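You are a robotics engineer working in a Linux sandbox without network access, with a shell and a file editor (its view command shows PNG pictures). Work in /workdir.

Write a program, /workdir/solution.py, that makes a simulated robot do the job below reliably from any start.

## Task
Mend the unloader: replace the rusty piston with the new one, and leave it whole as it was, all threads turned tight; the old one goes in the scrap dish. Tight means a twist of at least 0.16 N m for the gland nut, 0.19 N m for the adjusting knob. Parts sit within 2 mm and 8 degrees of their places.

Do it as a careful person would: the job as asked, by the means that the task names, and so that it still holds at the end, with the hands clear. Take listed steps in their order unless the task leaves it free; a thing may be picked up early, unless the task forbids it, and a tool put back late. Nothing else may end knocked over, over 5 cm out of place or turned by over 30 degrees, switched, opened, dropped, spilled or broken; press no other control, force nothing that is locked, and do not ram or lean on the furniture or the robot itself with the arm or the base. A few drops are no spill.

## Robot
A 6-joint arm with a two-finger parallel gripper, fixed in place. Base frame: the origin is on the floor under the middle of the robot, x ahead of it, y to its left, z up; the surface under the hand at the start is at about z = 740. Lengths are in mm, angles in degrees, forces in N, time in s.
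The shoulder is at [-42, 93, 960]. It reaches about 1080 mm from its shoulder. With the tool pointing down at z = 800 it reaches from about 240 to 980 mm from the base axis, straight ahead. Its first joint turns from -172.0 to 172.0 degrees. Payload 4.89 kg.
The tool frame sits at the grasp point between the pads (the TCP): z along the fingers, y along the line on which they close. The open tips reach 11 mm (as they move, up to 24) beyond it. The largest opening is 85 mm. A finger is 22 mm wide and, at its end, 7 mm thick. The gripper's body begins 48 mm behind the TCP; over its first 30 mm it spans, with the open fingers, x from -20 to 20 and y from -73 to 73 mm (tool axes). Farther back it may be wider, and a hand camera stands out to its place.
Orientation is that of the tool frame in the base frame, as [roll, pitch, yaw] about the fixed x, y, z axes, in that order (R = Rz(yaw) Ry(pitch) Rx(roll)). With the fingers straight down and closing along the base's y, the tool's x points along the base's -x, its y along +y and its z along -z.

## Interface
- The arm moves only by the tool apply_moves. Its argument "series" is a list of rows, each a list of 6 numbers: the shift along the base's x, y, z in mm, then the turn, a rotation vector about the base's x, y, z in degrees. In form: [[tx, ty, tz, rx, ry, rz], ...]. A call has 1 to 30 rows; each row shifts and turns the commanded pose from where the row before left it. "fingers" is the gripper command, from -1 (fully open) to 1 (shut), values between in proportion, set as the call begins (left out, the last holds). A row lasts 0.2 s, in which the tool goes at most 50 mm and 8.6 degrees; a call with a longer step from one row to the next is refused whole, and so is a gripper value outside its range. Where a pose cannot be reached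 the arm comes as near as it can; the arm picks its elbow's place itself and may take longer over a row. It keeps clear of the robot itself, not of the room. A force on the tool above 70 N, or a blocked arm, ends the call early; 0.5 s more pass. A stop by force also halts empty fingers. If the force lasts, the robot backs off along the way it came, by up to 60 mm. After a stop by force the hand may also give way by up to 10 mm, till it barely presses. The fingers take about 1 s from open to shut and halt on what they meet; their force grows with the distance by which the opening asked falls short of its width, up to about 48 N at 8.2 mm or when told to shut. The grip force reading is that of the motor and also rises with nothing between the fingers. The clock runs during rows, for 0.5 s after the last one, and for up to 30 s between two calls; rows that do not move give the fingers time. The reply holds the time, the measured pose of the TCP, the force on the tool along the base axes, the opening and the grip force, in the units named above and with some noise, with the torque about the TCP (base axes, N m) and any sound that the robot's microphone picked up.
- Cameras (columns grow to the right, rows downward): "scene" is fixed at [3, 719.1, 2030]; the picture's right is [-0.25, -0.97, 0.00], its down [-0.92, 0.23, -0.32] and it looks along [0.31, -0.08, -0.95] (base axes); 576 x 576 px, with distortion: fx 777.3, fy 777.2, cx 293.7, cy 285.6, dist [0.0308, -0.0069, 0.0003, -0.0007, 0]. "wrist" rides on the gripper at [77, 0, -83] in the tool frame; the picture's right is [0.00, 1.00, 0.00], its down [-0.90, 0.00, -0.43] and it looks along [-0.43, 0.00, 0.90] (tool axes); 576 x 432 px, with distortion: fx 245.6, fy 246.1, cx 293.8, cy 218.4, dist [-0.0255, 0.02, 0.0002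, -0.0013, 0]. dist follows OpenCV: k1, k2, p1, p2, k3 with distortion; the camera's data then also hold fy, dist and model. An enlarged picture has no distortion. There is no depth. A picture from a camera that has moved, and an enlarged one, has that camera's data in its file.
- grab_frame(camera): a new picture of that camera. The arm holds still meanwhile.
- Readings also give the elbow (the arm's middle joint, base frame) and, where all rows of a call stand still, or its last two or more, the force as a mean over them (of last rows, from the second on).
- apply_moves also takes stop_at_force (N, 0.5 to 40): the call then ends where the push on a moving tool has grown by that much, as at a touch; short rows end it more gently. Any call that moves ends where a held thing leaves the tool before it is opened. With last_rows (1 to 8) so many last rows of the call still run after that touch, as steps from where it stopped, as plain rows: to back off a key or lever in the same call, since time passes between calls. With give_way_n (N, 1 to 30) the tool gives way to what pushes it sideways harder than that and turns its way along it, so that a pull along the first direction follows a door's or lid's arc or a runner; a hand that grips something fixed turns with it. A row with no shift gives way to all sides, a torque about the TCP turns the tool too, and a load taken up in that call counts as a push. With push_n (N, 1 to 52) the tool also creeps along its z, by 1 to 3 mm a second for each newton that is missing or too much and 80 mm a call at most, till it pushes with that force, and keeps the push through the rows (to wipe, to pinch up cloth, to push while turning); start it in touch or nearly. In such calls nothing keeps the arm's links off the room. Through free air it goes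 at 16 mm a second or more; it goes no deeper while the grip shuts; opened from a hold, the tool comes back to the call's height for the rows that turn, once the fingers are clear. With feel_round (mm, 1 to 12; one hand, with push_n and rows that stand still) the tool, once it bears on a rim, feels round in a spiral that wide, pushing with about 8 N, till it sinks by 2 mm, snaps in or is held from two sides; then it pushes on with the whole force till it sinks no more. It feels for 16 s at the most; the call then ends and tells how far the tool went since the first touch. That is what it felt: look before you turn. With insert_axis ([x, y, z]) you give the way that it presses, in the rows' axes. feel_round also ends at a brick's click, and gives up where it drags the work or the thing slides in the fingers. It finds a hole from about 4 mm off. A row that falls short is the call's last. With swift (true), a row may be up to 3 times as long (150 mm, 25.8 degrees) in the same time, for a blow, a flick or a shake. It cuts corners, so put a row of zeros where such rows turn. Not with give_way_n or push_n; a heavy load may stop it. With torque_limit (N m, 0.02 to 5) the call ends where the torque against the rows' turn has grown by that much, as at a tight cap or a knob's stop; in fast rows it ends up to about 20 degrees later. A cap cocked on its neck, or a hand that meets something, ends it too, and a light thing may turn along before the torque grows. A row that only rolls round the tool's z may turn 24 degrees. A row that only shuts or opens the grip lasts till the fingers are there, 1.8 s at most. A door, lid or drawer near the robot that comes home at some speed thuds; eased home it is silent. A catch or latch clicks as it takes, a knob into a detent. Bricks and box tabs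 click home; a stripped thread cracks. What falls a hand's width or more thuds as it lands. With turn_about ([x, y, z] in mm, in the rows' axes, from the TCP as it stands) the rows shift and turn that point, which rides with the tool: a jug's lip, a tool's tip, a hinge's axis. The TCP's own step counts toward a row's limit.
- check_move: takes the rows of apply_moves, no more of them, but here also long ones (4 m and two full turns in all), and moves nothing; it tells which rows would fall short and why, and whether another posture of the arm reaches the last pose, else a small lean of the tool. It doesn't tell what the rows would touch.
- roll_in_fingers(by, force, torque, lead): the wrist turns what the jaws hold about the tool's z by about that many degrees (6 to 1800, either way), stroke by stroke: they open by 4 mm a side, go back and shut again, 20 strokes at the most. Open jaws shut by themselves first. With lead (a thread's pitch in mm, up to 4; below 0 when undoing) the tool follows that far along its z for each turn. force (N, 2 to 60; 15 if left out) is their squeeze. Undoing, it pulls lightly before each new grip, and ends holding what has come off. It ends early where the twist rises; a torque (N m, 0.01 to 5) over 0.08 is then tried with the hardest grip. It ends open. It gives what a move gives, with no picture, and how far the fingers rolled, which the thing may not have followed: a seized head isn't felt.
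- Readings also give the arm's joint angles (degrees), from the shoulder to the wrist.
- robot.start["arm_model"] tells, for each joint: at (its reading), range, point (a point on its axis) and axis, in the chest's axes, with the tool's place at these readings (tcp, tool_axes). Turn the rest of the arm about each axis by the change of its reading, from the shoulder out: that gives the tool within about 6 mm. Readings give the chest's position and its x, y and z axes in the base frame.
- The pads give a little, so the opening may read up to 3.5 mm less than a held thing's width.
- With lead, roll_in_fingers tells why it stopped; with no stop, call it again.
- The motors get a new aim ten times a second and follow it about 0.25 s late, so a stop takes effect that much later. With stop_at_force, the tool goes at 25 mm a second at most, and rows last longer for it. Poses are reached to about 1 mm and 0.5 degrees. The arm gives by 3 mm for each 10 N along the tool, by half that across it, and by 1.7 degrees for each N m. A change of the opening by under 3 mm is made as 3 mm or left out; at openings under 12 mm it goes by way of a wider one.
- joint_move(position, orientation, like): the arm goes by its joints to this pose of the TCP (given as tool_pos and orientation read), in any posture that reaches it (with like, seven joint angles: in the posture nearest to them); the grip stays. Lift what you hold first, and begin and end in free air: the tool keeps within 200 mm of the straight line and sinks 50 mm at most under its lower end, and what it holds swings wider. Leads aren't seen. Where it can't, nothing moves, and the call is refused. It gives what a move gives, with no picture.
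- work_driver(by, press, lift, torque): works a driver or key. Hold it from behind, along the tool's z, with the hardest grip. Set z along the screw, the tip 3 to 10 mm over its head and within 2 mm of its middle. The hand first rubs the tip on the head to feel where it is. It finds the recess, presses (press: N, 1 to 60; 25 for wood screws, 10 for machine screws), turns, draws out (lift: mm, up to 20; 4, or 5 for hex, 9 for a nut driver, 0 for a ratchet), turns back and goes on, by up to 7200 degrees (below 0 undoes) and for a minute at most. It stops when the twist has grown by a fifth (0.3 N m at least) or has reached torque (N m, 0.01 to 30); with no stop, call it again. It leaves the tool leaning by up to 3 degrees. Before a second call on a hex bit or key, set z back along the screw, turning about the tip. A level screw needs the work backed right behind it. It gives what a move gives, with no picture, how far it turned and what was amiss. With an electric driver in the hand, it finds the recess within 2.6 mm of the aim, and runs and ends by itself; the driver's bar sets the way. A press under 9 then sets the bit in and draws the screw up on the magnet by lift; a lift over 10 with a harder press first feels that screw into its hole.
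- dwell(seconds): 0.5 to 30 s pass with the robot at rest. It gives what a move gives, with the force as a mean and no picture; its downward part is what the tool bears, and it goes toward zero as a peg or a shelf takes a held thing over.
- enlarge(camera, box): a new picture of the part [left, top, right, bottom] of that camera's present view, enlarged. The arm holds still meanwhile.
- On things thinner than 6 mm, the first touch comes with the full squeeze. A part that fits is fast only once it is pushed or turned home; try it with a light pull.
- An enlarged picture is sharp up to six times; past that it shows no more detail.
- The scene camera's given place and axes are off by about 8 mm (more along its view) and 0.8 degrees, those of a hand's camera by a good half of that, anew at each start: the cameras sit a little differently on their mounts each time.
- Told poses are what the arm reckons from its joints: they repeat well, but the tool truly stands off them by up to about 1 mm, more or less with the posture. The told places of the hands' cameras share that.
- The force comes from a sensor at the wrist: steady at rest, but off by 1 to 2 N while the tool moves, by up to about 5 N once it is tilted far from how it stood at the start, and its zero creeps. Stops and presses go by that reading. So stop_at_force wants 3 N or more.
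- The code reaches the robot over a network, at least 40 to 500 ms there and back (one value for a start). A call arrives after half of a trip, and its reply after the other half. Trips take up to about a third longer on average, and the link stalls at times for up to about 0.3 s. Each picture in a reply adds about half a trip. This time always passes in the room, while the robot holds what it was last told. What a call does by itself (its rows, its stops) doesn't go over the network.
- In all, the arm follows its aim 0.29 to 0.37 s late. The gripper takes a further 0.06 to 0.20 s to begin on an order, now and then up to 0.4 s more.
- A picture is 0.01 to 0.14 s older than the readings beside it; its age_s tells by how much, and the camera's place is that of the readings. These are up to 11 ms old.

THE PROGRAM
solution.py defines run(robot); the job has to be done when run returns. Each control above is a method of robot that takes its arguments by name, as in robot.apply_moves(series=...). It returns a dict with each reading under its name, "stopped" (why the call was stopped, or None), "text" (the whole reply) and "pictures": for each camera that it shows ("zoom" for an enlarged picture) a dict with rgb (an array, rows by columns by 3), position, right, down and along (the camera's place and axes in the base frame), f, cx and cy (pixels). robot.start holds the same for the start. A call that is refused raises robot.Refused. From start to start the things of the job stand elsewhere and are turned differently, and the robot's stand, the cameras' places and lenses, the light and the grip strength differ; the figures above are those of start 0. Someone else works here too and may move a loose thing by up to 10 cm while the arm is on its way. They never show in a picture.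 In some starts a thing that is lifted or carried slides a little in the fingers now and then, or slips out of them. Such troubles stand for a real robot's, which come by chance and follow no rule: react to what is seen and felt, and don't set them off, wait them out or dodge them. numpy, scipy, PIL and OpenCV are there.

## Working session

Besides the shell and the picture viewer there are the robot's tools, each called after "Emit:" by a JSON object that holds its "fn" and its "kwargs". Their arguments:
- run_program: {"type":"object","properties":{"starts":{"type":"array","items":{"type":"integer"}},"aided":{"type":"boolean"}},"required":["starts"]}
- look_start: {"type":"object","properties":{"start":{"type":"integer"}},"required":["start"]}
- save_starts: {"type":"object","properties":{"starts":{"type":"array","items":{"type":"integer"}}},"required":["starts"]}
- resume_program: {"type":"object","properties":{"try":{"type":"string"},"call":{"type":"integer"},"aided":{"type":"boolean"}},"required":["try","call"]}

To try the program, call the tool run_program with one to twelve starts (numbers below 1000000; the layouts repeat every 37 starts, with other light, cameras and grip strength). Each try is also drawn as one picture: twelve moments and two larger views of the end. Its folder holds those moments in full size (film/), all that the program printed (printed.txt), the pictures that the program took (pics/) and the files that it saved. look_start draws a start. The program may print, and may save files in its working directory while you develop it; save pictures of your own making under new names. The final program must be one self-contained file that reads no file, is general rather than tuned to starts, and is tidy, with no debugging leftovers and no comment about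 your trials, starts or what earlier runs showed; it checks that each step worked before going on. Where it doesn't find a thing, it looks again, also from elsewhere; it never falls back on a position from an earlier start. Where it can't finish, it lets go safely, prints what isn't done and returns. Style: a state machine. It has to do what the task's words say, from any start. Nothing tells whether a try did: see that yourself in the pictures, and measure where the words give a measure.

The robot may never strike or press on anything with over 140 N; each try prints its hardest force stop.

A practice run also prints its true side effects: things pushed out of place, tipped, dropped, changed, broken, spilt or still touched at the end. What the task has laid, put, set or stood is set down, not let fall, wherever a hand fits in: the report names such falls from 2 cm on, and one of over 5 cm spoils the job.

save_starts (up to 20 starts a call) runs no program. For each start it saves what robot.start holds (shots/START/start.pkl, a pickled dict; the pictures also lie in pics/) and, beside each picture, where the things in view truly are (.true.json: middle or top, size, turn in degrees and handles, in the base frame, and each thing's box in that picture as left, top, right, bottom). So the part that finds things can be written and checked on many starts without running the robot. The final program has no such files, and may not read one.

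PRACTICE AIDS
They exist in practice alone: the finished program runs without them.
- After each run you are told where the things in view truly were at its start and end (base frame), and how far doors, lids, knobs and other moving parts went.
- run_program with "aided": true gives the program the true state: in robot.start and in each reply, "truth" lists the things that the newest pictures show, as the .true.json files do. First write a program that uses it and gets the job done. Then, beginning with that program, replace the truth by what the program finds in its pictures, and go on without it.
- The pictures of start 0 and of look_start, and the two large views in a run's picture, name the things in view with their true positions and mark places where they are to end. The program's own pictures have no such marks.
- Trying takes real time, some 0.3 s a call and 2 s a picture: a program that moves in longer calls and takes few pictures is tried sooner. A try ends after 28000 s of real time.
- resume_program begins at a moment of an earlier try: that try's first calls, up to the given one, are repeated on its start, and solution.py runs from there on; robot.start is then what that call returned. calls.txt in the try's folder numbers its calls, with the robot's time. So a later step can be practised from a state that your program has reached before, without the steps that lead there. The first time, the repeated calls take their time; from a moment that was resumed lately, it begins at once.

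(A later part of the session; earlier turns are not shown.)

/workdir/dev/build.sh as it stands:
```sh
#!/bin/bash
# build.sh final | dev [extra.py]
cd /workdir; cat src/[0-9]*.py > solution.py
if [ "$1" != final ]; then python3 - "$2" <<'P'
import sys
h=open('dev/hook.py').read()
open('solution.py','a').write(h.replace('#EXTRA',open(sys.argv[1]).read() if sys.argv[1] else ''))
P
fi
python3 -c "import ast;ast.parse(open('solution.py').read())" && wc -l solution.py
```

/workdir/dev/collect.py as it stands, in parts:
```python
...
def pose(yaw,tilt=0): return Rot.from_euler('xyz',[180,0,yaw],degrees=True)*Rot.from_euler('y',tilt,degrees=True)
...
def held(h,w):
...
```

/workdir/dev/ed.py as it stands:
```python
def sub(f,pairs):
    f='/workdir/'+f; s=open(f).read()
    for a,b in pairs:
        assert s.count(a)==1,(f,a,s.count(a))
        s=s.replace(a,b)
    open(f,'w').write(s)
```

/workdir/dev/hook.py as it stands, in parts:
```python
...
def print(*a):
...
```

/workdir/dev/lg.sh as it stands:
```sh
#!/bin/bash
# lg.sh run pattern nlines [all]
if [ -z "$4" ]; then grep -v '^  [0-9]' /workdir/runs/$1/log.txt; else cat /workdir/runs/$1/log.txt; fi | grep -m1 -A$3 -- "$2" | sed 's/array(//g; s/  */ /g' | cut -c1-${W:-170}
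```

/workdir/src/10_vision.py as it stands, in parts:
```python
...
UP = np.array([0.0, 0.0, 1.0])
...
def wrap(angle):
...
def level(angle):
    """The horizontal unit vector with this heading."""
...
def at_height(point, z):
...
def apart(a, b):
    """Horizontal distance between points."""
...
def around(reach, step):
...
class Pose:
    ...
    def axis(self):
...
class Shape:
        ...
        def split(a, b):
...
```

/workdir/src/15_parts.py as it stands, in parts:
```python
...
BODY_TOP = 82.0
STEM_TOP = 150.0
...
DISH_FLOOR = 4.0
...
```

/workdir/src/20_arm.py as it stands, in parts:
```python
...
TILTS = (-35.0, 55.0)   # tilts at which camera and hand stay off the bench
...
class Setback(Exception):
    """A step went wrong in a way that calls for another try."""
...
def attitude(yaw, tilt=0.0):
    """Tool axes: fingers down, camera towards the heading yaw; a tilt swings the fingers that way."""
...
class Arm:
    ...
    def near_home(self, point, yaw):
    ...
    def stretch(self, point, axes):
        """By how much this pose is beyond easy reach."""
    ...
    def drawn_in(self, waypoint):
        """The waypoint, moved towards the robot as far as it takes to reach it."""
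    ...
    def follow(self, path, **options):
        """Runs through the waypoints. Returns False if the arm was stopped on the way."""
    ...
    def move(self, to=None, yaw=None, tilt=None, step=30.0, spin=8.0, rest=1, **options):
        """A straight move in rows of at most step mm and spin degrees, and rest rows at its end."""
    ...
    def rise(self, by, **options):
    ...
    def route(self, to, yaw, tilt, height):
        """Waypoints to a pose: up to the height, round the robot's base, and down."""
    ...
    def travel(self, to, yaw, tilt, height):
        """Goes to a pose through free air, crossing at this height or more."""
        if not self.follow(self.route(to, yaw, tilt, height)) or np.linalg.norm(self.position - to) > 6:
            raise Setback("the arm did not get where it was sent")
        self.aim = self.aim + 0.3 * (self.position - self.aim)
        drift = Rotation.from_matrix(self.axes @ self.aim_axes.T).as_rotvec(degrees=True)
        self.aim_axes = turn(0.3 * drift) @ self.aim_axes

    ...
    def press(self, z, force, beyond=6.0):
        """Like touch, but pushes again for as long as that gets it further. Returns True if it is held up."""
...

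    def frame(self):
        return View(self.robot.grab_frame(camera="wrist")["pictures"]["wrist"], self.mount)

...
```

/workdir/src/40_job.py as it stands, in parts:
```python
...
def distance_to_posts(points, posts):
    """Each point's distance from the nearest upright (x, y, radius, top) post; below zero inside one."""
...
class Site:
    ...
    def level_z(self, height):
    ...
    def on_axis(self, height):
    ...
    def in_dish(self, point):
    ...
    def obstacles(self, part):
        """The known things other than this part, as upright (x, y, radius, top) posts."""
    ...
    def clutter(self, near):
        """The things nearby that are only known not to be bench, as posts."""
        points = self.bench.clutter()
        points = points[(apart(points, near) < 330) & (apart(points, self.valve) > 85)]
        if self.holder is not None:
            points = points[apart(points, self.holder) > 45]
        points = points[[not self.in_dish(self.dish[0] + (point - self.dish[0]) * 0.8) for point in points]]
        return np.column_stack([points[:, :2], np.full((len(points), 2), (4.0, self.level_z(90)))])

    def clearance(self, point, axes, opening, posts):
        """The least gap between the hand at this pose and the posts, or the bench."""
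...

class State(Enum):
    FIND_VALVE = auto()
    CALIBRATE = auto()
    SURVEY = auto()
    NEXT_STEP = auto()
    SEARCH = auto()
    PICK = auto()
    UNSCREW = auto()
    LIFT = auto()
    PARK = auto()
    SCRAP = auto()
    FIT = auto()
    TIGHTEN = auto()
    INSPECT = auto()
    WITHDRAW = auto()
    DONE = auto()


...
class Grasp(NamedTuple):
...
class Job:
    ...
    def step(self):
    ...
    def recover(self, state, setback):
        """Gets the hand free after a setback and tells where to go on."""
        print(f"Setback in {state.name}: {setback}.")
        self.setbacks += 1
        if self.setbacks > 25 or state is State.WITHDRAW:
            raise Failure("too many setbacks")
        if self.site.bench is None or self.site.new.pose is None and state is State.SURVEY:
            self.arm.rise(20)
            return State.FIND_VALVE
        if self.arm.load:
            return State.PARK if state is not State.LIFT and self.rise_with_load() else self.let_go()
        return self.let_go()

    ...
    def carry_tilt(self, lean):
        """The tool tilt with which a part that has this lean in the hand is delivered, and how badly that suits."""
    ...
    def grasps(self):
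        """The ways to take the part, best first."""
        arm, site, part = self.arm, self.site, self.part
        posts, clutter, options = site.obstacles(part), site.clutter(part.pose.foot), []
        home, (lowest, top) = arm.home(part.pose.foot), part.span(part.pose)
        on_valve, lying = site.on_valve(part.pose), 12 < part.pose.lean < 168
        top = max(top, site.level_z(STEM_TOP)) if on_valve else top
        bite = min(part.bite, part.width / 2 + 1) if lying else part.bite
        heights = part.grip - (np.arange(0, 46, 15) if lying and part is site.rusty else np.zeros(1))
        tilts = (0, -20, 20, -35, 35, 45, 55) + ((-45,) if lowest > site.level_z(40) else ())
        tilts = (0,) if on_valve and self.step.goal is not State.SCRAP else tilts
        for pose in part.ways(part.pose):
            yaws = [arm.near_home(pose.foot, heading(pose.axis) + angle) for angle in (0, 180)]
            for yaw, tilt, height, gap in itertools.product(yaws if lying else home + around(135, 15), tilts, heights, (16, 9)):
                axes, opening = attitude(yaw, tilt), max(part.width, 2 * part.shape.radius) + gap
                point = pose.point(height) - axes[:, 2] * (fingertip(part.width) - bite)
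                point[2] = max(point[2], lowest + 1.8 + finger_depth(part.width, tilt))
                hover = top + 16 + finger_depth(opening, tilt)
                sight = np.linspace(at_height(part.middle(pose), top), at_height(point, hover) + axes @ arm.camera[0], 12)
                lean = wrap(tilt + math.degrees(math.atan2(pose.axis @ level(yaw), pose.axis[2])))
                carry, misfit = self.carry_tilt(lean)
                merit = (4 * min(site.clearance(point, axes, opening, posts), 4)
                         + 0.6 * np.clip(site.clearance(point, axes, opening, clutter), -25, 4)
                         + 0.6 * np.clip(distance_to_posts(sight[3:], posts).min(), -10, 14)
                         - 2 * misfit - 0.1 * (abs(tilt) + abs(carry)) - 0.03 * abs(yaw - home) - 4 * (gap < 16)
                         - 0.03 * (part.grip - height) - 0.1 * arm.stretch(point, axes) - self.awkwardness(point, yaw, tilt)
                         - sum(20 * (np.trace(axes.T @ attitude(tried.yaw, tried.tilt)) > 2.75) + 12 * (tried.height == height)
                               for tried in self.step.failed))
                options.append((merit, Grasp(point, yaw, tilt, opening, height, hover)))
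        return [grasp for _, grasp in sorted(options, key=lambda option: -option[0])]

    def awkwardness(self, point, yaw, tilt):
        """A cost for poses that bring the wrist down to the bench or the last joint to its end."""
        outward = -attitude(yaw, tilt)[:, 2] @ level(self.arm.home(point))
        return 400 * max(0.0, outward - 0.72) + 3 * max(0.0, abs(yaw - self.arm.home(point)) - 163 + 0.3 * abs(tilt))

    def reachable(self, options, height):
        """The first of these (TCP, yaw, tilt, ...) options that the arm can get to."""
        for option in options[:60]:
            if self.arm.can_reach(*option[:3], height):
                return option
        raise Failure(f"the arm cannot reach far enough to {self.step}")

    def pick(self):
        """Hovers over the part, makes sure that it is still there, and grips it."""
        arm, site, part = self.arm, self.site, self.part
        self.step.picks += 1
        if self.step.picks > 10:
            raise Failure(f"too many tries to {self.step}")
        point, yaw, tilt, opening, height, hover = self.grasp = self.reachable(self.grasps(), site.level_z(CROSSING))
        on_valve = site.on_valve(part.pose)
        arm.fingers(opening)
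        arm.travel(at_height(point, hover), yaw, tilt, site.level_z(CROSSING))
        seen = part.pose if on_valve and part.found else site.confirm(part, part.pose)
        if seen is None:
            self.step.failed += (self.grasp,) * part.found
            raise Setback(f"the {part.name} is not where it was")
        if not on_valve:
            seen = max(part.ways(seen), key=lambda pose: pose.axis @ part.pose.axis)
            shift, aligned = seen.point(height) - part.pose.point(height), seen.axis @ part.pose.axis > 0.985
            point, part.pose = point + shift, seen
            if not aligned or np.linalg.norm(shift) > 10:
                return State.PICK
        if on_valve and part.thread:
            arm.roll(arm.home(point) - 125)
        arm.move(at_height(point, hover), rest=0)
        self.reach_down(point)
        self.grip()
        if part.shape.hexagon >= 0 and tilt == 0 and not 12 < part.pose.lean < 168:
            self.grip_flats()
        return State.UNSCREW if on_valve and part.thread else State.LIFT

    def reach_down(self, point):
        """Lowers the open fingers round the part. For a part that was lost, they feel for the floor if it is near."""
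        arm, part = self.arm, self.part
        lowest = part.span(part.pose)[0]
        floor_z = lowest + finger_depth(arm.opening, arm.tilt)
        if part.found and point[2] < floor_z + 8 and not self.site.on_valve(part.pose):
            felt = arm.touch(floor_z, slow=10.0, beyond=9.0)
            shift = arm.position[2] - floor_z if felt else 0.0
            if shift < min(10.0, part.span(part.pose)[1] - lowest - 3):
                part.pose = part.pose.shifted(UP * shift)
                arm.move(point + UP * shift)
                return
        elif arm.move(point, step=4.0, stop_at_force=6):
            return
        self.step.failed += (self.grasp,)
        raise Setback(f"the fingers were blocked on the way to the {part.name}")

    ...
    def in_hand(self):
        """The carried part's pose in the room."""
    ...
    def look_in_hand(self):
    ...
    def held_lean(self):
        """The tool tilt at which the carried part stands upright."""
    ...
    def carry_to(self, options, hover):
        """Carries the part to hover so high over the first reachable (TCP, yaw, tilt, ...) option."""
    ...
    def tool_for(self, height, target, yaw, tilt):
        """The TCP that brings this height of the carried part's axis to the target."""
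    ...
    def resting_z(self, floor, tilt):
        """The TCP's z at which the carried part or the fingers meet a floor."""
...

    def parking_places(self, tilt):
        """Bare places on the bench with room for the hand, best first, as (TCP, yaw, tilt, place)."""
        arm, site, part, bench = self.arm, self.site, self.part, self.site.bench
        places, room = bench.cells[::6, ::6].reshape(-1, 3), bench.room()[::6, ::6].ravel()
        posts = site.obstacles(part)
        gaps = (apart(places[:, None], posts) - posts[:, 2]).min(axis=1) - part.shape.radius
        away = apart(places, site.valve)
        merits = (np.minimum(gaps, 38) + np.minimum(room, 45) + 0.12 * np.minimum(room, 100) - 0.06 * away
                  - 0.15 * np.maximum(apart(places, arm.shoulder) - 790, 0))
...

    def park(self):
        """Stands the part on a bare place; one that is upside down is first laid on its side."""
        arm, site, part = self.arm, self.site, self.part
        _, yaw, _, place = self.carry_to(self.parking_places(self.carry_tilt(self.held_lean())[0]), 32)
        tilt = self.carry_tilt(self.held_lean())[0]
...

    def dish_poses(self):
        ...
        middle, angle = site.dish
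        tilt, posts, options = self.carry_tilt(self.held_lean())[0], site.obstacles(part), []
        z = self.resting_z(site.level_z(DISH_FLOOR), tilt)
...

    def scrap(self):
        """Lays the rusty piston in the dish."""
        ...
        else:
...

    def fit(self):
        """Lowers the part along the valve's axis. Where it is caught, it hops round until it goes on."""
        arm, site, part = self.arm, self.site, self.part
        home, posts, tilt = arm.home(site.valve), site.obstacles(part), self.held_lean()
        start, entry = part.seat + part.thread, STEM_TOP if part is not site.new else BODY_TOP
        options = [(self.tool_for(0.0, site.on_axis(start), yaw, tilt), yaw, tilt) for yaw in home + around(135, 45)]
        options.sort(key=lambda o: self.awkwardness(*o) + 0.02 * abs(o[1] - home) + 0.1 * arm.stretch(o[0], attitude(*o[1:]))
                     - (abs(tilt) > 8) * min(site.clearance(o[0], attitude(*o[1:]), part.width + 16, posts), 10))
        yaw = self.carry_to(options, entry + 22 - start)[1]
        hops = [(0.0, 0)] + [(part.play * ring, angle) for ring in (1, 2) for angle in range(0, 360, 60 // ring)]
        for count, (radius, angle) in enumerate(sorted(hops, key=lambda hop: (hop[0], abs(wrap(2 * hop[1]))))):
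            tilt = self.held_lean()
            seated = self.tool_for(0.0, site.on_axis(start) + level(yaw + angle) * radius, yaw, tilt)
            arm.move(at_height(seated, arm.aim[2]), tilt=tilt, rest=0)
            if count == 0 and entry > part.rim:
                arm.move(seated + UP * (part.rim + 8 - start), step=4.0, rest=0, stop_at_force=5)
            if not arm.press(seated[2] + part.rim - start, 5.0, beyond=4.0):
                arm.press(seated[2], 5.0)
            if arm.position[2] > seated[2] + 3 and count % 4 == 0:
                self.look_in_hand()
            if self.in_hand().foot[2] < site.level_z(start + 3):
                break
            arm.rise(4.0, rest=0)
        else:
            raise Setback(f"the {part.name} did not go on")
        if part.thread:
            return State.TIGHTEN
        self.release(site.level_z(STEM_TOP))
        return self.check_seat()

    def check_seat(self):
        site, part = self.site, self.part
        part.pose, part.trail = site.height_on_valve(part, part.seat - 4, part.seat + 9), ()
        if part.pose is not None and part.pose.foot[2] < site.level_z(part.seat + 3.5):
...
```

```bash
cd /workdir && W=130 bash dev/lg.sh 025_start0 "SEE 163" 22 | grep -v '^== \(SEARCH\|PICK\)\|^REST'; echo; W=210 bash dev/lg.sh 025_start18 "SEE 279" 9 all; W=150 bash dev/lg.sh 025_start18 "PLAN .433.9" 2 all; echo; W=170 bash dev/lg.sh 025_start19 "SEE 372" 6 all; grep -m2 -B1 "did not get" runs/025_start19/log.txt | cut -c1-220; grep PLAN runs/025_start19/log.txt | tail -9 | cut -c1-70
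```

```text
SEE 163 adjusting knob True 0.24 mid=[374. 544.4 764.5] lean=90 err=[-0. 1.4 -0.5] tilt=90
PLAN [385.3 564.3 765.4] yaw-home=0 tilt=35.0 (66, np.float64(68.0), np.float64(825.7570594795847))
SEE 167 adjusting knob True 0.27 mid=[373.9 542.1 764.5] lean=90 err=[-0.1 -0.9 -0.5] tilt=90
== LIFT park the adjusting knob n=170 t=411.6
HELD 173 adjusting knob moved [0. 0. 0.] mid=[373.9 542. 975. ] lean=90 err=[-0.1 -0. -0. ] tilt=89
== PARK park the adjusting knob n=173 t=422.3
PLAN [385.7 561.8 764.7] yaw-home=0 tilt=34.9 ([374.3, 542.1, 739.8]),)
HELD 176 adjusting knob moved [0. 0. 0.] mid=[374.1 542.2 795.4] lean=90 err=[ 0.1 -0.8 -0.6] tilt=89
SEE 182 adjusting knob True 0.28 mid=[372.7 543.1 764.5] lean=90 err=[-0.3 -0.9 -0.5] tilt=90
PLAN [384.4 562.7 765.4] yaw-home=-1 tilt=35.0 (66, np.float64(68.0), np.float64(825.7570188851123))
SEE 186 adjusting knob True 0.28 mid=[372.7 543. 764.5] lean=90 err=[-0.3 -1. -0.5] tilt=90
== LIFT park the adjusting knob n=189 t=448.8
HELD 192 adjusting knob moved [0. 0. 0.] mid=[372.2 542.4 975. ] lean=90 err=[-0.8 -0.6 -0. ] tilt=89
== PARK park the adjusting knob n=192 t=459.5
PLAN [386. 562.3 765. ] yaw-home=0 tilt=34.9 ([374.3, 542.1, 739.8]),)
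HELD 195 adjusting knob moved [0. 0. 0.] mid=[374.4 542.3 794.9] lean=90 err=[-0.6 -0.7 -0.1] tilt=89
SEE 201 adjusting knob True 0.27 mid=[375.3 541.6 764.5] lean=90 err=[-0.7 -1.4 -0.5] tilt=90
PLAN [387. 561.3 765.4] yaw-home=-1 tilt=35.0 (66, np.float64(68.0), np.float64(825.7570101768763))
SEE 205 adjusting knob True 0.27 mid=[375.2 541.4 764.5] lean=90 err=[-0.8 -1.6 -0.5] tilt=90
== LIFT park the adjusting knob n=208 t=487.1

SEE 279 gland nut True 0.36 mid=[478.8 594.7 753.9] lean=90 err=[-1.2 -0.3 -0.1] tilt=90
== PICK park the gland nut n=279 t=605.5
PLAN [492.1 583. 767.1] yaw-home=-95 tilt=55.0 (47.0, np.float64(12.0), np.float64(809.392394577212))
 281 620.7 n=2 p=[481.8, 594.1, 1040.9] o=[179.9, 0.1, 139.7] F=[-0.3, 0.5, -0.3] T=-0.01 w=47.4 g=0.2 
 282 624.3 n=13 p=[497.5, 582.5, 833.9] o=[-176.7, -52.8, 135.3] F=[-1.5, 3.1, 62.8] T=-0.18 w=49.9 g=5.5 
PRINT Setback in PICK: the arm did not get where it was sent.
 283 630.5 n=2 p=[495.3, 583.0, 829.7] o=[-175.1, -52.4, 134.3] F=[-2.45, 3.8, 56.13] T=-0.04 w=57.0 g=9.5 
 285 636.1 n=6 p=[492.3, 582.7, 937.2] o=[-179.5, -54.8, 138.6] F=[0.4, 1.4, -1.0] T=0.12 w=49.6 g=0.0 
== SEARCH park the gland nut n=285 t=636.1
 287 638.5 n=2 p=[492.3, 582.7, 937.2] o=[-179.5, -54.8, 138.6] F=[0.58, 1.45, -0.54] T=0.14 w=85.1 g=0.0 
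PLAN [433.9 443.7 772.3] yaw-home=0 tilt=-0.0 ([434. , 443.8, 741. ]),)
 248 533.2 n=23 p=[453.0, 560.0, 944.1] o=[-179.8, 0.2, -67.0] F=[-0.2, 0.2, -0.6] T=-0.01 w=17.3 g=0.1 heard: thud | stopped in row 9: the held thing
PRINT Setback in PARK: it slipped out of the fingers.

SEE 372 gland nut True 0.28 mid=[387.5 728.5 755.7] lean=90 err=[2.5 0.5 1.7] tilt=90
 373 783.5 n=1 p=[384.7, 728.8, 809.4] o=[179.9, -0.1, -178.6] F=[-0.4, -1.5, 1.1] T=0.0 w=47.2 g=0.1 
 374 786.3 n=10 p=[384.9, 728.9, 774.6] o=[179.9, -0.1, -178.6] F=[0.1, -1.1, 1.3] T=0.0 w=47.2 g=0.0 
 375 788.1 n=2 p=[385.3, 729.9, 783.4] o=[179.7, 0.2, -178.5] F=[-0.62, -0.56, 6.99] T=0.0 w=22.1 g=19.1 
PRINT Setback in PICK: the fingers did not close on the gland nut.
 376 790.9 n=2 p=[385.6, 730.3, 785.9] o=[179.7, 0.3, -178.5] F=[0.14, -0.87, 1.82] T=0.01 w=43.6 g=0.1 
 378 795.9 n=7 p=[384.7, 728.6, 936.6] o=[-179.9, -0.1, -178.5] F=[-0.3, -0.9, 0.5] T=-0.02 w=43.6 g=0.1 
  461 1022.5 n=11 p=[399.9, 757.2, 819.2] o=[179.4, 32.1, -1.7] F=[-12.5, -0.1, 17.1] T=-0.25 w=47.2 g=0.0 
PRINT Setback in PICK: the arm did not get where it was sent.
--
  476 1062.7 n=4 p=[399.0, 756.0, 817.9] o=[179.4, 32.2, -1.8] F=[-12.2, -0.9, 16.2] T=-0.3 w=47.2 g=0.0 
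PRINT Setback in PICK: the arm did not get where it was sent.
PLAN [386.3 728.1 774.2] yaw-home=-65 tilt=0.0 (47.0, np.float64(12.0)
PLAN [385.  728.3 774.2] yaw-home=-64 tilt=0.0 (47.0, np.float64(12.0)
PLAN [386.8 729.9 774.2] yaw-home=-65 tilt=0.0 (47.0, np.float64(12.0)
PLAN [387.6 730.8 774.2] yaw-home=-66 tilt=0.0 (47.0, np.float64(12.0)
PLAN [388.  731.9 774.2] yaw-home=-67 tilt=0.0 (47.0, np.float64(12.0)
PLAN [388.6 733.  774.2] yaw-home=-67 tilt=0.0 (47.0, np.float64(12.0)
PLAN [400.9 755.2 770.9] yaw-home=113 tilt=-35.0 (47.0, np.float64(12.
PLAN [400.6 754.8 770.9] yaw-home=113 tilt=-35.0 (47.0, np.float64(12.
PLAN [400.7 754.9 770.9] yaw-home=113 tilt=-35.0 (47.0, np.float64(12.
```

```bash
cd /workdir && W=130 bash dev/lg.sh 025_start6 "== LIFT fit the adjusting" 30 all
```

```text
== LIFT fit the adjusting knob n=603 t=1453.1
 604 1460.2 n=30 p=[668.2, -342.4, 952.3] o=[179.8, 0.1, 150.6] F=[0.7, -0.2, -1.1] T=-0.06 w=50.4 g=38.0 
 605 1462.5 n=6 p=[668.2, -342.4, 976.5] o=[179.8, 0.1, 150.6] F=[0.2, -0.3, -1.8] T=-0.04 w=50.4 g=37.7 
HELD 606 adjusting knob moved [0. 0. 0.] mid=[ 668.1 -342.3 954.7] lean=0 err=[-0.9 -0.3 0.7] tilt=0
== FIT fit the adjusting knob n=606 t=1462.5
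PLAN [ 630. -505.6 881.2] yaw-home=0 tilt=-0.1 ()
 608 1466.5 n=7 p=[629.9, -505.9, 977.9] o=[179.9, 0.0, 138.4] F=[0.8, -0.3, -1.0] T=-0.01 w=50.4 g=38.2 
HELD 609 adjusting knob moved [0. 0. 0.] mid=[ 629.8 -505.8 956.1] lean=0 err=[-0.2 0.2 1.1] tilt=0
 610 1468.9 n=1 p=[630.2, -505.7, 977.9] o=[179.9, 0.0, 138.4] F=[1.0, -0.5, -0.9] T=-0.02 w=50.4 g=37.9 
 611 1474.2 n=21 p=[630.7, -505.9, 896.6] o=[179.9, 0.0, 138.4] F=[0.3, -0.5, -0.5] T=-0.02 w=50.4 g=38.2 
 612 1475.5 n=1 p=[629.9, -505.7, 892.0] o=[179.9, 0.0, 138.4] F=[0.3, 0.0, -0.3] T=0.0 w=50.4 g=37.9 
 613 1478.3 n=7 p=[629.9, -505.5, 887.5] o=[179.9, 0.0, 138.4] F=[0.7, -0.5, 0.4] T=-0.01 w=50.4 g=38.2 stopped in row 7: FORCE
 614 1480.2 n=4 p=[629.9, -505.5, 887.5] o=[179.8, 0.0, 138.4] F=[0.9, -0.7, 0.7] T=0.0 w=50.4 g=37.8 stopped in row 4: FORCE
HELD 615 adjusting knob moved [0. 0. 0.] mid=[ 629.8 -505.3 865.7] lean=0 err=[-0.2 0.7 0.7] tilt=0
 616 1482.5 n=1 p=[629.8, -505.5, 891.5] o=[179.9, 0.0, 138.4] F=[0.4, -0.2, -1.0] T=-0.02 w=50.4 g=37.9 
 617 1483.8 n=1 p=[629.1, -504.3, 891.0] o=[179.9, 0.0, 138.4] F=[0.7, -0.1, -0.6] T=-0.02 w=50.4 g=38.3 
 618 1486.3 n=7 p=[629.2, -504.5, 887.5] o=[179.9, 0.0, 138.4] F=[0.2, -0.1, 0.9] T=-0.01 w=50.4 g=38.1 stopped in row 7: FORCE
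 619 1488.1 n=4 p=[629.2, -504.5, 887.5] o=[179.9, 0.0, 138.4] F=[0.3, -0.5, 0.8] T=-0.01 w=50.4 g=38.3 stopped in row 4: FORCE
 620 1489.4 n=1 p=[629.1, -504.2, 890.9] o=[179.9, 0.0, 138.4] F=[0.9, -0.8, -0.7] T=-0.04 w=50.4 g=38.3 
 621 1490.7 n=1 p=[630.9, -505.8, 891.0] o=[179.9, 0.0, 138.4] F=[0.4, -0.3, -1.0] T=0.0 w=50.4 g=37.9 
 622 1493.1 n=7 p=[630.9, -505.4, 887.6] o=[179.9, 0.0, 138.4] F=[0.7, -1.0, 0.7] T=0.01 w=50.4 g=38.1 stopped in row 7: FORCE
 623 1494.9 n=4 p=[630.9, -505.5, 887.6] o=[179.9, 0.0, 138.4] F=[0.8, -0.9, 0.9] T=0.01 w=50.4 g=37.7 stopped in row 4: FORCE
 624 1496.2 n=1 p=[630.9, -505.6, 891.2] o=[179.9, 0.0, 138.4] F=[0.7, -0.6, -1.5] T=-0.02 w=50.4 g=38.0 
 625 1497.5 n=1 p=[629.1, -506.1, 891.5] o=[179.9, 0.0, 138.4] F=[1.1, -0.2, -1.2] T=-0.03 w=50.4 g=37.7 
 626 1500.0 n=8 p=[629.4, -505.6, 887.5] o=[179.9, 0.0, 138.4] F=[0.7, -0.6, 0.3] T=-0.01 w=50.4 g=38.1 stopped in row 8: FORCE
 627 1501.9 n=4 p=[629.3, -505.6, 887.5] o=[179.8, 0.0, 138.4] F=[0.6, -0.5, 0.5] T=-0.01 w=50.4 g=37.7 stopped in row 4: FORCE
 628 1503.3 n=1 p=[629.3, -505.7, 891.2] o=[179.9, 0.0, 138.4] F=[0.5, 0.0, -0.8] T=-0.04 w=50.4 g=38.1 
 629 1504.6 n=1 p=[629.3, -505.7, 891.3] o=[179.9, 0.0, 138.4] F=[0.8, -0.1, -0.8] T=-0.03 w=50.4 g=38.3 
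 630 1507.1 n=7 p=[630.2, -506.4, 887.5] o=[179.9, 0.0, 138.4] F=[0.7, -0.4, 0.2] T=-0.01 w=50.4 g=38.2 stopped in row 7: FORCE
 631 1508.9 n=4 p=[630.2, -506.4, 887.5] o=[179.8, 0.0, 138.4] F=[0.9, -0.6, 0.8] T=0.0 w=50.4 g=38.1 stopped in row 4: FORCE
HELD 632 adjusting knob moved [0. 0. 0.] mid=[ 630.1 -506.2 865.7] lean=0 err=[-0.9 0.8 0.7] tilt=0
```

```bash
cd /workdir && grep -A400 "== LIFT fit the adjusting" runs/025_start6/log.txt | grep "n=4 .*FORCE" | awk '{print $4,$5,$6}' | head -20 | tr '\n' ' '; echo; grep -A12 "== FIT fit the adjusting" runs/025_start6/log.txt | tail -13 | cut -c1-125; cat > solution.py <<'E'
def run(robot):
    def mv(rows, **k):
        return robot.apply_moves(series=rows, **k)
    def show(tag, r): print(tag, r['tool_pos'], r.get('mean force', r['contact_force']), r['torque'], str(r['stopped'])[:60])
    Z=[0]*6
    r=mv([Z]*5, push_n=8, feel_round=3); show('feel', r); print([l for l in r['text'].split('\n') if 'feel' in l or 'felt' in l or 'command' in l])
    show('rest', mv([Z]*3))
    show('up', mv([[0,0,3,0,0,0],Z,Z,Z]))
    for d in ((2.5,0),(-5,0),(2.5,2.5),(0,-5),(0,2.5)):
        show(d, mv([[d[0],d[1],0,0,0,0],Z,Z,Z]))
E
```

```text
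p=[629.9, -505.5, 887.5] p=[629.2, -504.5, 887.5] p=[630.9, -505.5, 887.6] p=[629.3, -505.6, 887.5] p=[630.2, -506.4, 887.5] p=[631.0, -505.2, 887.5] p=[630.2, -504.0, 887.4] p=[629.1, -504.2, 887.5] p=[631.6, -506.9, 887.4] p=[628.2, -505.1, 887.6] p=[630.6, -507.3, 887.4] p=[632.0, -505.9, 887.4] p=[629.6, -503.5, 887.5] p=[628.0, -506.0, 887.7] p=[629.7, -507.3, 887.4] p=[632.3, -504.7, 887.3] p=[630.5, -503.2, 887.4] p=[628.7, -506.9, 887.5] p=[631.2, -504.4, 887.4] 
== FIT fit the adjusting knob n=712 t=1653.4
PLAN [ 629.6 -505.2  881.1] yaw-home=0 tilt=-0.1 ()
  714 1657.2 n=6 p=[629.5, -505.5, 977.7] o=[-179.9, 0.1, 138.5] F=[0.6, 0.0, -0.8] T=-0.01 w=50.4 g=35.0 
HELD 715 adjusting knob moved [0. 0. 0.] mid=[ 629.8 -505.8  956. ] lean=0 err=[-0.2  0.2  0. ] tilt=0
  716 1659.4 n=1 p=[629.6, -505.4, 977.5] o=[180.0, 0.1, 138.5] F=[0.6, 0.0, -0.8] T=-0.01 w=50.4 g=35.6 
  717 1664.7 n=21 p=[629.6, -505.4, 896.2] o=[180.0, 0.1, 138.5] F=[0.2, -0.2, -0.2] T=0.0 w=50.4 g=35.5 
  718 1666.0 n=1 p=[629.6, -505.0, 892.0] o=[180.0, 0.1, 138.5] F=[0.3, -0.3, 0.2] T=0.02 w=50.4 g=35.4 
  719 1668.5 n=7 p=[629.8, -505.3, 886.9] o=[180.0, 0.1, 138.5] F=[-0.1, -0.6, 4.0] T=0.02 w=50.4 g=34.5 
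  720 1670.4 n=7 p=[630.0, -505.5, 885.9] o=[180.0, 0.1, 138.5] F=[0.2, -0.6, -0.1] T=-0.01 w=50.4 g=35.1 stopped in row 4: F
  721 1673.2 n=10 p=[629.6, -504.9, 881.2] o=[180.0, 0.1, 138.5] F=[0.2, -0.3, 0.5] T=-0.03 w=50.4 g=35.3 stopped in row 9: F
  722 1675.1 n=6 p=[629.6, -504.9, 881.2] o=[180.0, 0.1, 138.5] F=[0.6, -0.8, 1.1] T=-0.03 w=50.4 g=35.1 stopped in row 5: FO
== TIGHTEN fit the adjusting knob n=722 t=1675.1
  723 1676.4 n=1 p=[629.6, -504.9, 881.2] o=[180.0, 0.1, 138.5] F=[0.6, -0.5, 2.7] T=-0.02 w=50.4 g=35.3 
```

Emit:
{"fn": "resume_program", "kwargs": {"try": "025_start6", "call": 614}}

```text
start 6: the program ran to its end; ended at 1499 s after 8 calls; force stops 0; side effects: ul knob is still touched; picture: runs/026_start6/film.png
truly, at the start (base frame, mm): new piston middle [495.0, -545.0, 790.0], turned 180.0 degrees; adjusting knob middle [630.0, -505.0, 853.0], turned 180.0 degrees; scrap top [495.0, -397.0, 744.0], turned -180.0 degrees; swivel castor middle [286.0, -439.0, 790.0], turned 180.0 degrees; quick coupler middle [197.0, -439.0, 775.0], turned 180.0 degrees; height spacer middle [243.0, -439.0, 764.0], turned 180.0 degrees; quick coupler middle [151.0, -439.0, 775.0], turned 180.0 degrees; yellow nozzle middle [243.0, -391.0, 757.0], turned 180.0 degrees; green nozzle middle [289.0, -391.0, 757.0], turned 180.0 degrees; jet strainer middle [197.0, -391.0, 756.0], turned 180.0 degrees; jet strainer middle [151.0, -391.0, 756.0], turned 180.0 degrees; spray bar middle [95.0, -572.0, 777.0], turned 180.0 degrees; broom leaflet middle [95.0, -754.0, 873.0], turned 180.0 degrees; scrap dish middle [495.0, -397.0, 752.0], turned -180.0 degrees
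truly, at the end (base frame, mm): adjusting knob middle [630.0, -505.0, 862.0], turned -74.0 degrees; rusty piston middle [491.0, -397.0, 750.0], turned -84.0 degrees; scrap top [495.0, -397.0, 744.0], turned -180.0 degrees; scrap dish middle [495.0, -397.0, 752.0], turned -180.0 degrees; valve leaflet middle [553.0, -810.0, 873.0], turned -171.0 degrees; swivel castor middle [286.0, -439.0, 790.0], turned 180.0 degrees; green nozzle middle [289.0, -391.0, 757.0], turned 180.0 degrees; nozzle pack middle [995.0, -535.0, 749.0], turned -90.0 degrees; grease tin middle [995.0, -425.0, 749.0], turned 180.0 degrees; yellow nozzle middle [243.0, -391.0, 757.0], turned 180.0 degrees
feel [629.4, -504.9, 881.8] [1.15, 0.3, 6.19] [0.11, 0.14, 0.0] stopped in row 5: it sank and bears again, or is held from t
['stopped in row 5: it sank and bears again, or is held from two sides; the commanded pose is now the measured one']
rest [629.4, -504.9, 881.8] [0.45, -0.73, 0.23] [0.11, 0.16, 0.0] None
up [629.6, -505.0, 884.6] [0.93, -0.79, -1.85] [0.1, 0.19, -0.01] None
(2.5, 0) [630.8, -505.0, 884.2] [-2.95, 0.45, 0.48] [0.1, 0.4, -0.01] None
(-5, 0) [628.4, -504.8, 884.1] [3.08, -0.57, -1.3] [0.13, -0.1, 0.0] None
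(2.5, 2.5) [629.5, -504.1, 884.3] [0.15, -3.13, -0.53] [-0.06, 0.12, -0.03] None
(0, -5) [629.5, -505.9, 884.1] [0.23, 2.97, -0.77] [0.21, 0.09, -0.03] None
(0, 2.5) [629.8, -504.9, 884.7] [0.52, -0.21, -0.97] [0.05, 0.14, -0.02] None
```

```bash
cd /workdir && cat > /tmp/e.py <<'E'
exec(open('dev/ed.py').read())
sub('src/20_arm.py',[
('''        """Goes to a pose through free air, crossing at this height or more."""
        if not self.follow(self.route(to, yaw, tilt, height)) or np.linalg.norm(self.position - to) > 6:
            raise Setback("the arm did not get where it was sent")
''','''        """Goes to a pose, crossing at this height or more and coming down with care."""
        low = to[2] < height - 1
        above = self.drawn_in([*to[:2], height, yaw, tilt])[:3] if low else to
        there = self.follow(self.route(above, yaw, tilt, height)) and (not low or self.move(to, step=5.0, stop_at_force=10))
        if not there or np.linalg.norm(self.position - to) > 6:
            raise Setback("the arm did not get where it was sent")
'''),
('''    def frame(self):''','''    def feel_round(self):
        """Pushes down on a rim and feels round for the hole in it."""
        self.move(rest=4, push_n=8, feel_round=3, insert_axis=[0, 0, -1])
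        self.aim = self.position

    def frame(self):'''),
])
sub('src/40_job.py',[
('''        """The things nearby that are only known not to be bench, as posts."""''',
 '''        """The things nearby that are only known not to be bench, as posts. Those at the back may be tall cards."""'''),
('''        return np.column_stack([points[:, :2], np.full((len(points), 2), (4.0, self.level_z(90)))])''',
'''        at_back = apart(points, self.arm.shoulder) > apart(self.valve, self.arm.shoulder) - 30
        return np.column_stack([points[:, :2], np.full(len(points), 4.0), self.level_z(np.where(at_back, 270, 90))])'''),
('''        if self.arm.load:
            return State.PARK if''','''        if state is State.PICK and self.grasp:
            self.step.failed += (self.grasp,)
        if self.arm.load:
            return State.PARK if'''),
('''            self.step.failed += (self.grasp,) * part.found
''',''),
('''        self.step.failed += (self.grasp,)
        raise Setback(f"the fingers were blocked''','''        raise Setback(f"the fingers were blocked'''),
('''min(part.bite, part.width / 2 + 1) if lying''','''min(part.bite + 5, part.width / 2 + 1) if lying'''),
('''        posts, clutter, options = site.obstacles(part), site.clutter(part.pose.foot), []
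''','''        ease, posts, options = self.ease_near(part.pose.foot, 4), site.obstacles(part), []
'''),
('''                merit = (4 * min(site.clearance(point, axes, opening, posts), 4)
                         + 0.6 * np.clip(site.clearance(point, axes, opening, clutter), -25, 4)
                         + 0.6 * np.clip(distance_to_posts(sight[3:], posts).min(), -10, 14)
                         - 2 * misfit - 0.1 * (abs(tilt) + abs(carry)) - 0.03 * abs(yaw - home) - 4 * (gap < 16)
                         - 0.03 * (part.grip - height) - 0.1 * arm.stretch(point, axes) - self.awkwardness(point, yaw, tilt)
''','''                merit = (ease(point, yaw, tilt, opening) + 0.6 * np.clip(distance_to_posts(sight[3:], posts).min(), -10, 14)
                         - 2 * misfit - 0.1 * (abs(tilt) + abs(carry)) - 4 * (gap < 16) - 0.03 * (part.grip - height)
'''),
])
s=open('src/40_job.py').read()
a=s.index('    def awkwardness('); b=s.index('    def reachable(')
s=s[:a]+'''    def ease_near(self, place, room):
        """A merit function for poses of the hand near a place. It asks for this much room round the hand,
        for reach to spare, for the wrist off the bench and for the last joint short of its end."""
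        arm, site = self.arm, self.site
        posts, clutter = site.obstacles(self.part), site.clutter(place)

        def ease(point, yaw, tilt, opening):
            axes, home = attitude(yaw, tilt), arm.home(point)
            gap, swing = site.clearance(point, axes, opening, posts), abs(yaw - home)
            return (3 * min(gap, room) - 2 * min(gap, 0) ** 2
                    + np.clip(site.clearance(point, axes, opening, clutter), -50, room) - 0.15 * arm.stretch(point, axes)
                    - 400 * max(0.0, -axes[:, 2] @ level(home) - 0.72)
                    - 0.04 * swing - 3 * max(0.0, swing - 163 + 0.3 * abs(tilt)))
        return ease

'''+s[b:]
a=s.index('    def parking_places(self'); b=s.index('    def park(self):')
s=s[:a]+'''    def parking_places(self):
        """Bare places on the bench with room for the hand, best first, as (TCP, yaw, tilt, place).
        A part that is laid on its side also needs room for the grasp that then stands it up."""
        arm, site, part, bench = self.arm, self.site, self.part, self.site.bench
        places, room = bench.cells[::6, ::6].reshape(-1, 3), bench.room()[::6, ::6].ravel()
        posts = site.obstacles(part)
        gaps = (apart(places[:, None], posts) - posts[:, 2]).min(axis=1) - part.shape.radius
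        away = apart(places, site.valve)
        merits = (np.minimum(gaps, 38) + np.minimum(room, 45) + 0.12 * np.minimum(room, 100) - 0.06 * away
                  - 0.15 * np.maximum(apart(places, arm.shoulder) - 790, 0))
        usable = (room > part.shape.radius + 12) & (gaps > 12) & (away > 100)
        lean = self.held_lean()
        tilt = self.carry_tilt(lean)[0]
        tilts = [tilt] + [TILTS[int(lean < tilt)]] * int(abs(lean - tilt) > part.steady_lean)
        ease, z, options = self.ease_near(site.valve, 14), self.resting_z(bench.z, tilt), []
        for i in [i for i in np.argsort(-merits) if usable[i] and not site.in_dish(places[i])][:300:2]:
            for yaw in arm.home(places[i]) + around(135 if np.abs(tilts).max() > 8 else 45, 45):
                point = at_height(self.tool_for(part.shape.height / 2, places[i], yaw, tilt), z)
                merit = merits[i] + min(ease(point, yaw, each, 2 * part.shape.radius + 16) for each in tilts)
                options.append((merit, point, yaw, tilt, places[i]))
        return best_first(options)

'''+s[b:]
s=s.replace("self.parking_places(self.carry_tilt(self.held_lean())[0])","self.parking_places()")
a=s.index('        tilt, posts, options = self.carry_tilt(self.held_lean())[0], site.obstacles(part), []'); b=s.index('    def scrap(self):')
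s=s[:a]+'''        tilt, ease, options = self.carry_tilt(self.held_lean())[0], self.ease_near(middle, 8), []
        z = self.resting_z(site.level_z(DISH_FLOOR), tilt)
        for swing in (0, 180, -12, 12, 168, 192):
            yaw = arm.near_home(middle, angle + swing)
            toward_top = level(yaw) * np.sign((attitude(yaw, tilt) @ self.held.axis) @ level(yaw))
            point = at_height(self.tool_for(0.0, middle - toward_top * part.shape.height / 2, yaw, tilt), z)
            options.append((ease(point, yaw, tilt, part.width + 16) - 14 * (swing % 180 > 0), point, yaw, tilt))
        return best_first(options)

'''+s[b:]
a=s.index('    def fit(self):'); b=s.index('        if part.thread:\n            return State.TIGHTEN')
s=s[:a]+'''    def fit(self):
        """Lowers the part along the valve's axis. Where it is caught, it feels round and hops round until it goes on."""
        arm, site, part = self.arm, self.site, self.part
        tilt, ease, options = self.held_lean(), self.ease_near(site.valve, 10), []
        start, entry = part.seat + part.thread, STEM_TOP if part is not site.new else BODY_TOP
        for yaw in arm.home(site.valve) + around(135 if abs(tilt) > 8 else 0, 45):
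            point = self.tool_for(0.0, site.on_axis(start), yaw, tilt)
            options.append((ease(point, yaw, tilt, part.width + 16), point, yaw, tilt))
        yaw = self.carry_to(best_first(options), entry + 22 - start)[1]

        def caught():
            return self.in_hand().foot[2] > site.level_z(start + 3)

        hops = [(0.0, 0)] + [(part.play * ring, angle) for ring in (1, 2) for angle in range(0, 360, 60 // ring)]
        for count, (radius, angle) in enumerate(sorted(hops, key=lambda hop: (hop[0], abs(wrap(2 * hop[1]))))):
            tilt = self.held_lean()
            seated = self.tool_for(0.0, site.on_axis(start) + level(yaw + angle) * radius, yaw, tilt)
            arm.move(at_height(seated, arm.aim[2]), tilt=tilt, rest=0)
            if count == 0 and entry > part.rim:
                arm.move(seated + UP * (part.rim + 8 - start), step=4.0, rest=0, stop_at_force=5)
            if not arm.press(seated[2] + part.rim - start, 5.0, beyond=4.0):
                arm.press(seated[2], 5.0)
            if caught() and count % 3 == 0:
                self.look_in_hand()
                if caught() and part is not site.new:
                    arm.feel_round()
                    arm.press(seated[2], 5.0)
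            if not caught():
                break
            arm.rise(4.0, rest=0)
        else:
            raise Setback(f"the {part.name} did not go on")
'''+s[b:]
s=s.replace('''                options.append((merit, Grasp(point, yaw, tilt, opening, height, hover)))
        return [grasp for _, grasp in sorted(options, key=lambda option: -option[0])]''','''                options.append((merit, point, yaw, tilt, opening, height, hover))
        return [Grasp(*option) for option in best_first(options)]''')
s=s.replace('''class State(Enum):''','''def best_first(options):
    """Sorts (merit, ...) options and drops their merits."""
    return [option[1:] for option in sorted(options, key=lambda option: -option[0])]


class State(Enum):''')
open('src/40_job.py','w').write(s)
E
python3 /tmp/e.py; grep -n awkward src/*.py; bash dev/build.sh dev dev/drop.py
```

```text
1727 solution.py
```

```bash
cd /workdir; wc -l src/*.py solution.py; ls runs | tail -20
```

```text
   280 src/10_vision.py
   100 src/15_parts.py
   227 src/20_arm.py
   157 src/30_scene.py
   877 src/40_job.py
  1727 solution.py
  3368 total
022_start47
022_start49
023_start10
023_start11
023_start12
023_start16
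023_start17
023_start4
023_start8
023_start9
024_start11
025_start0
025_start18
025_start19
025_start2
025_start3
025_start5
025_start6
025_start7
026_start6
```

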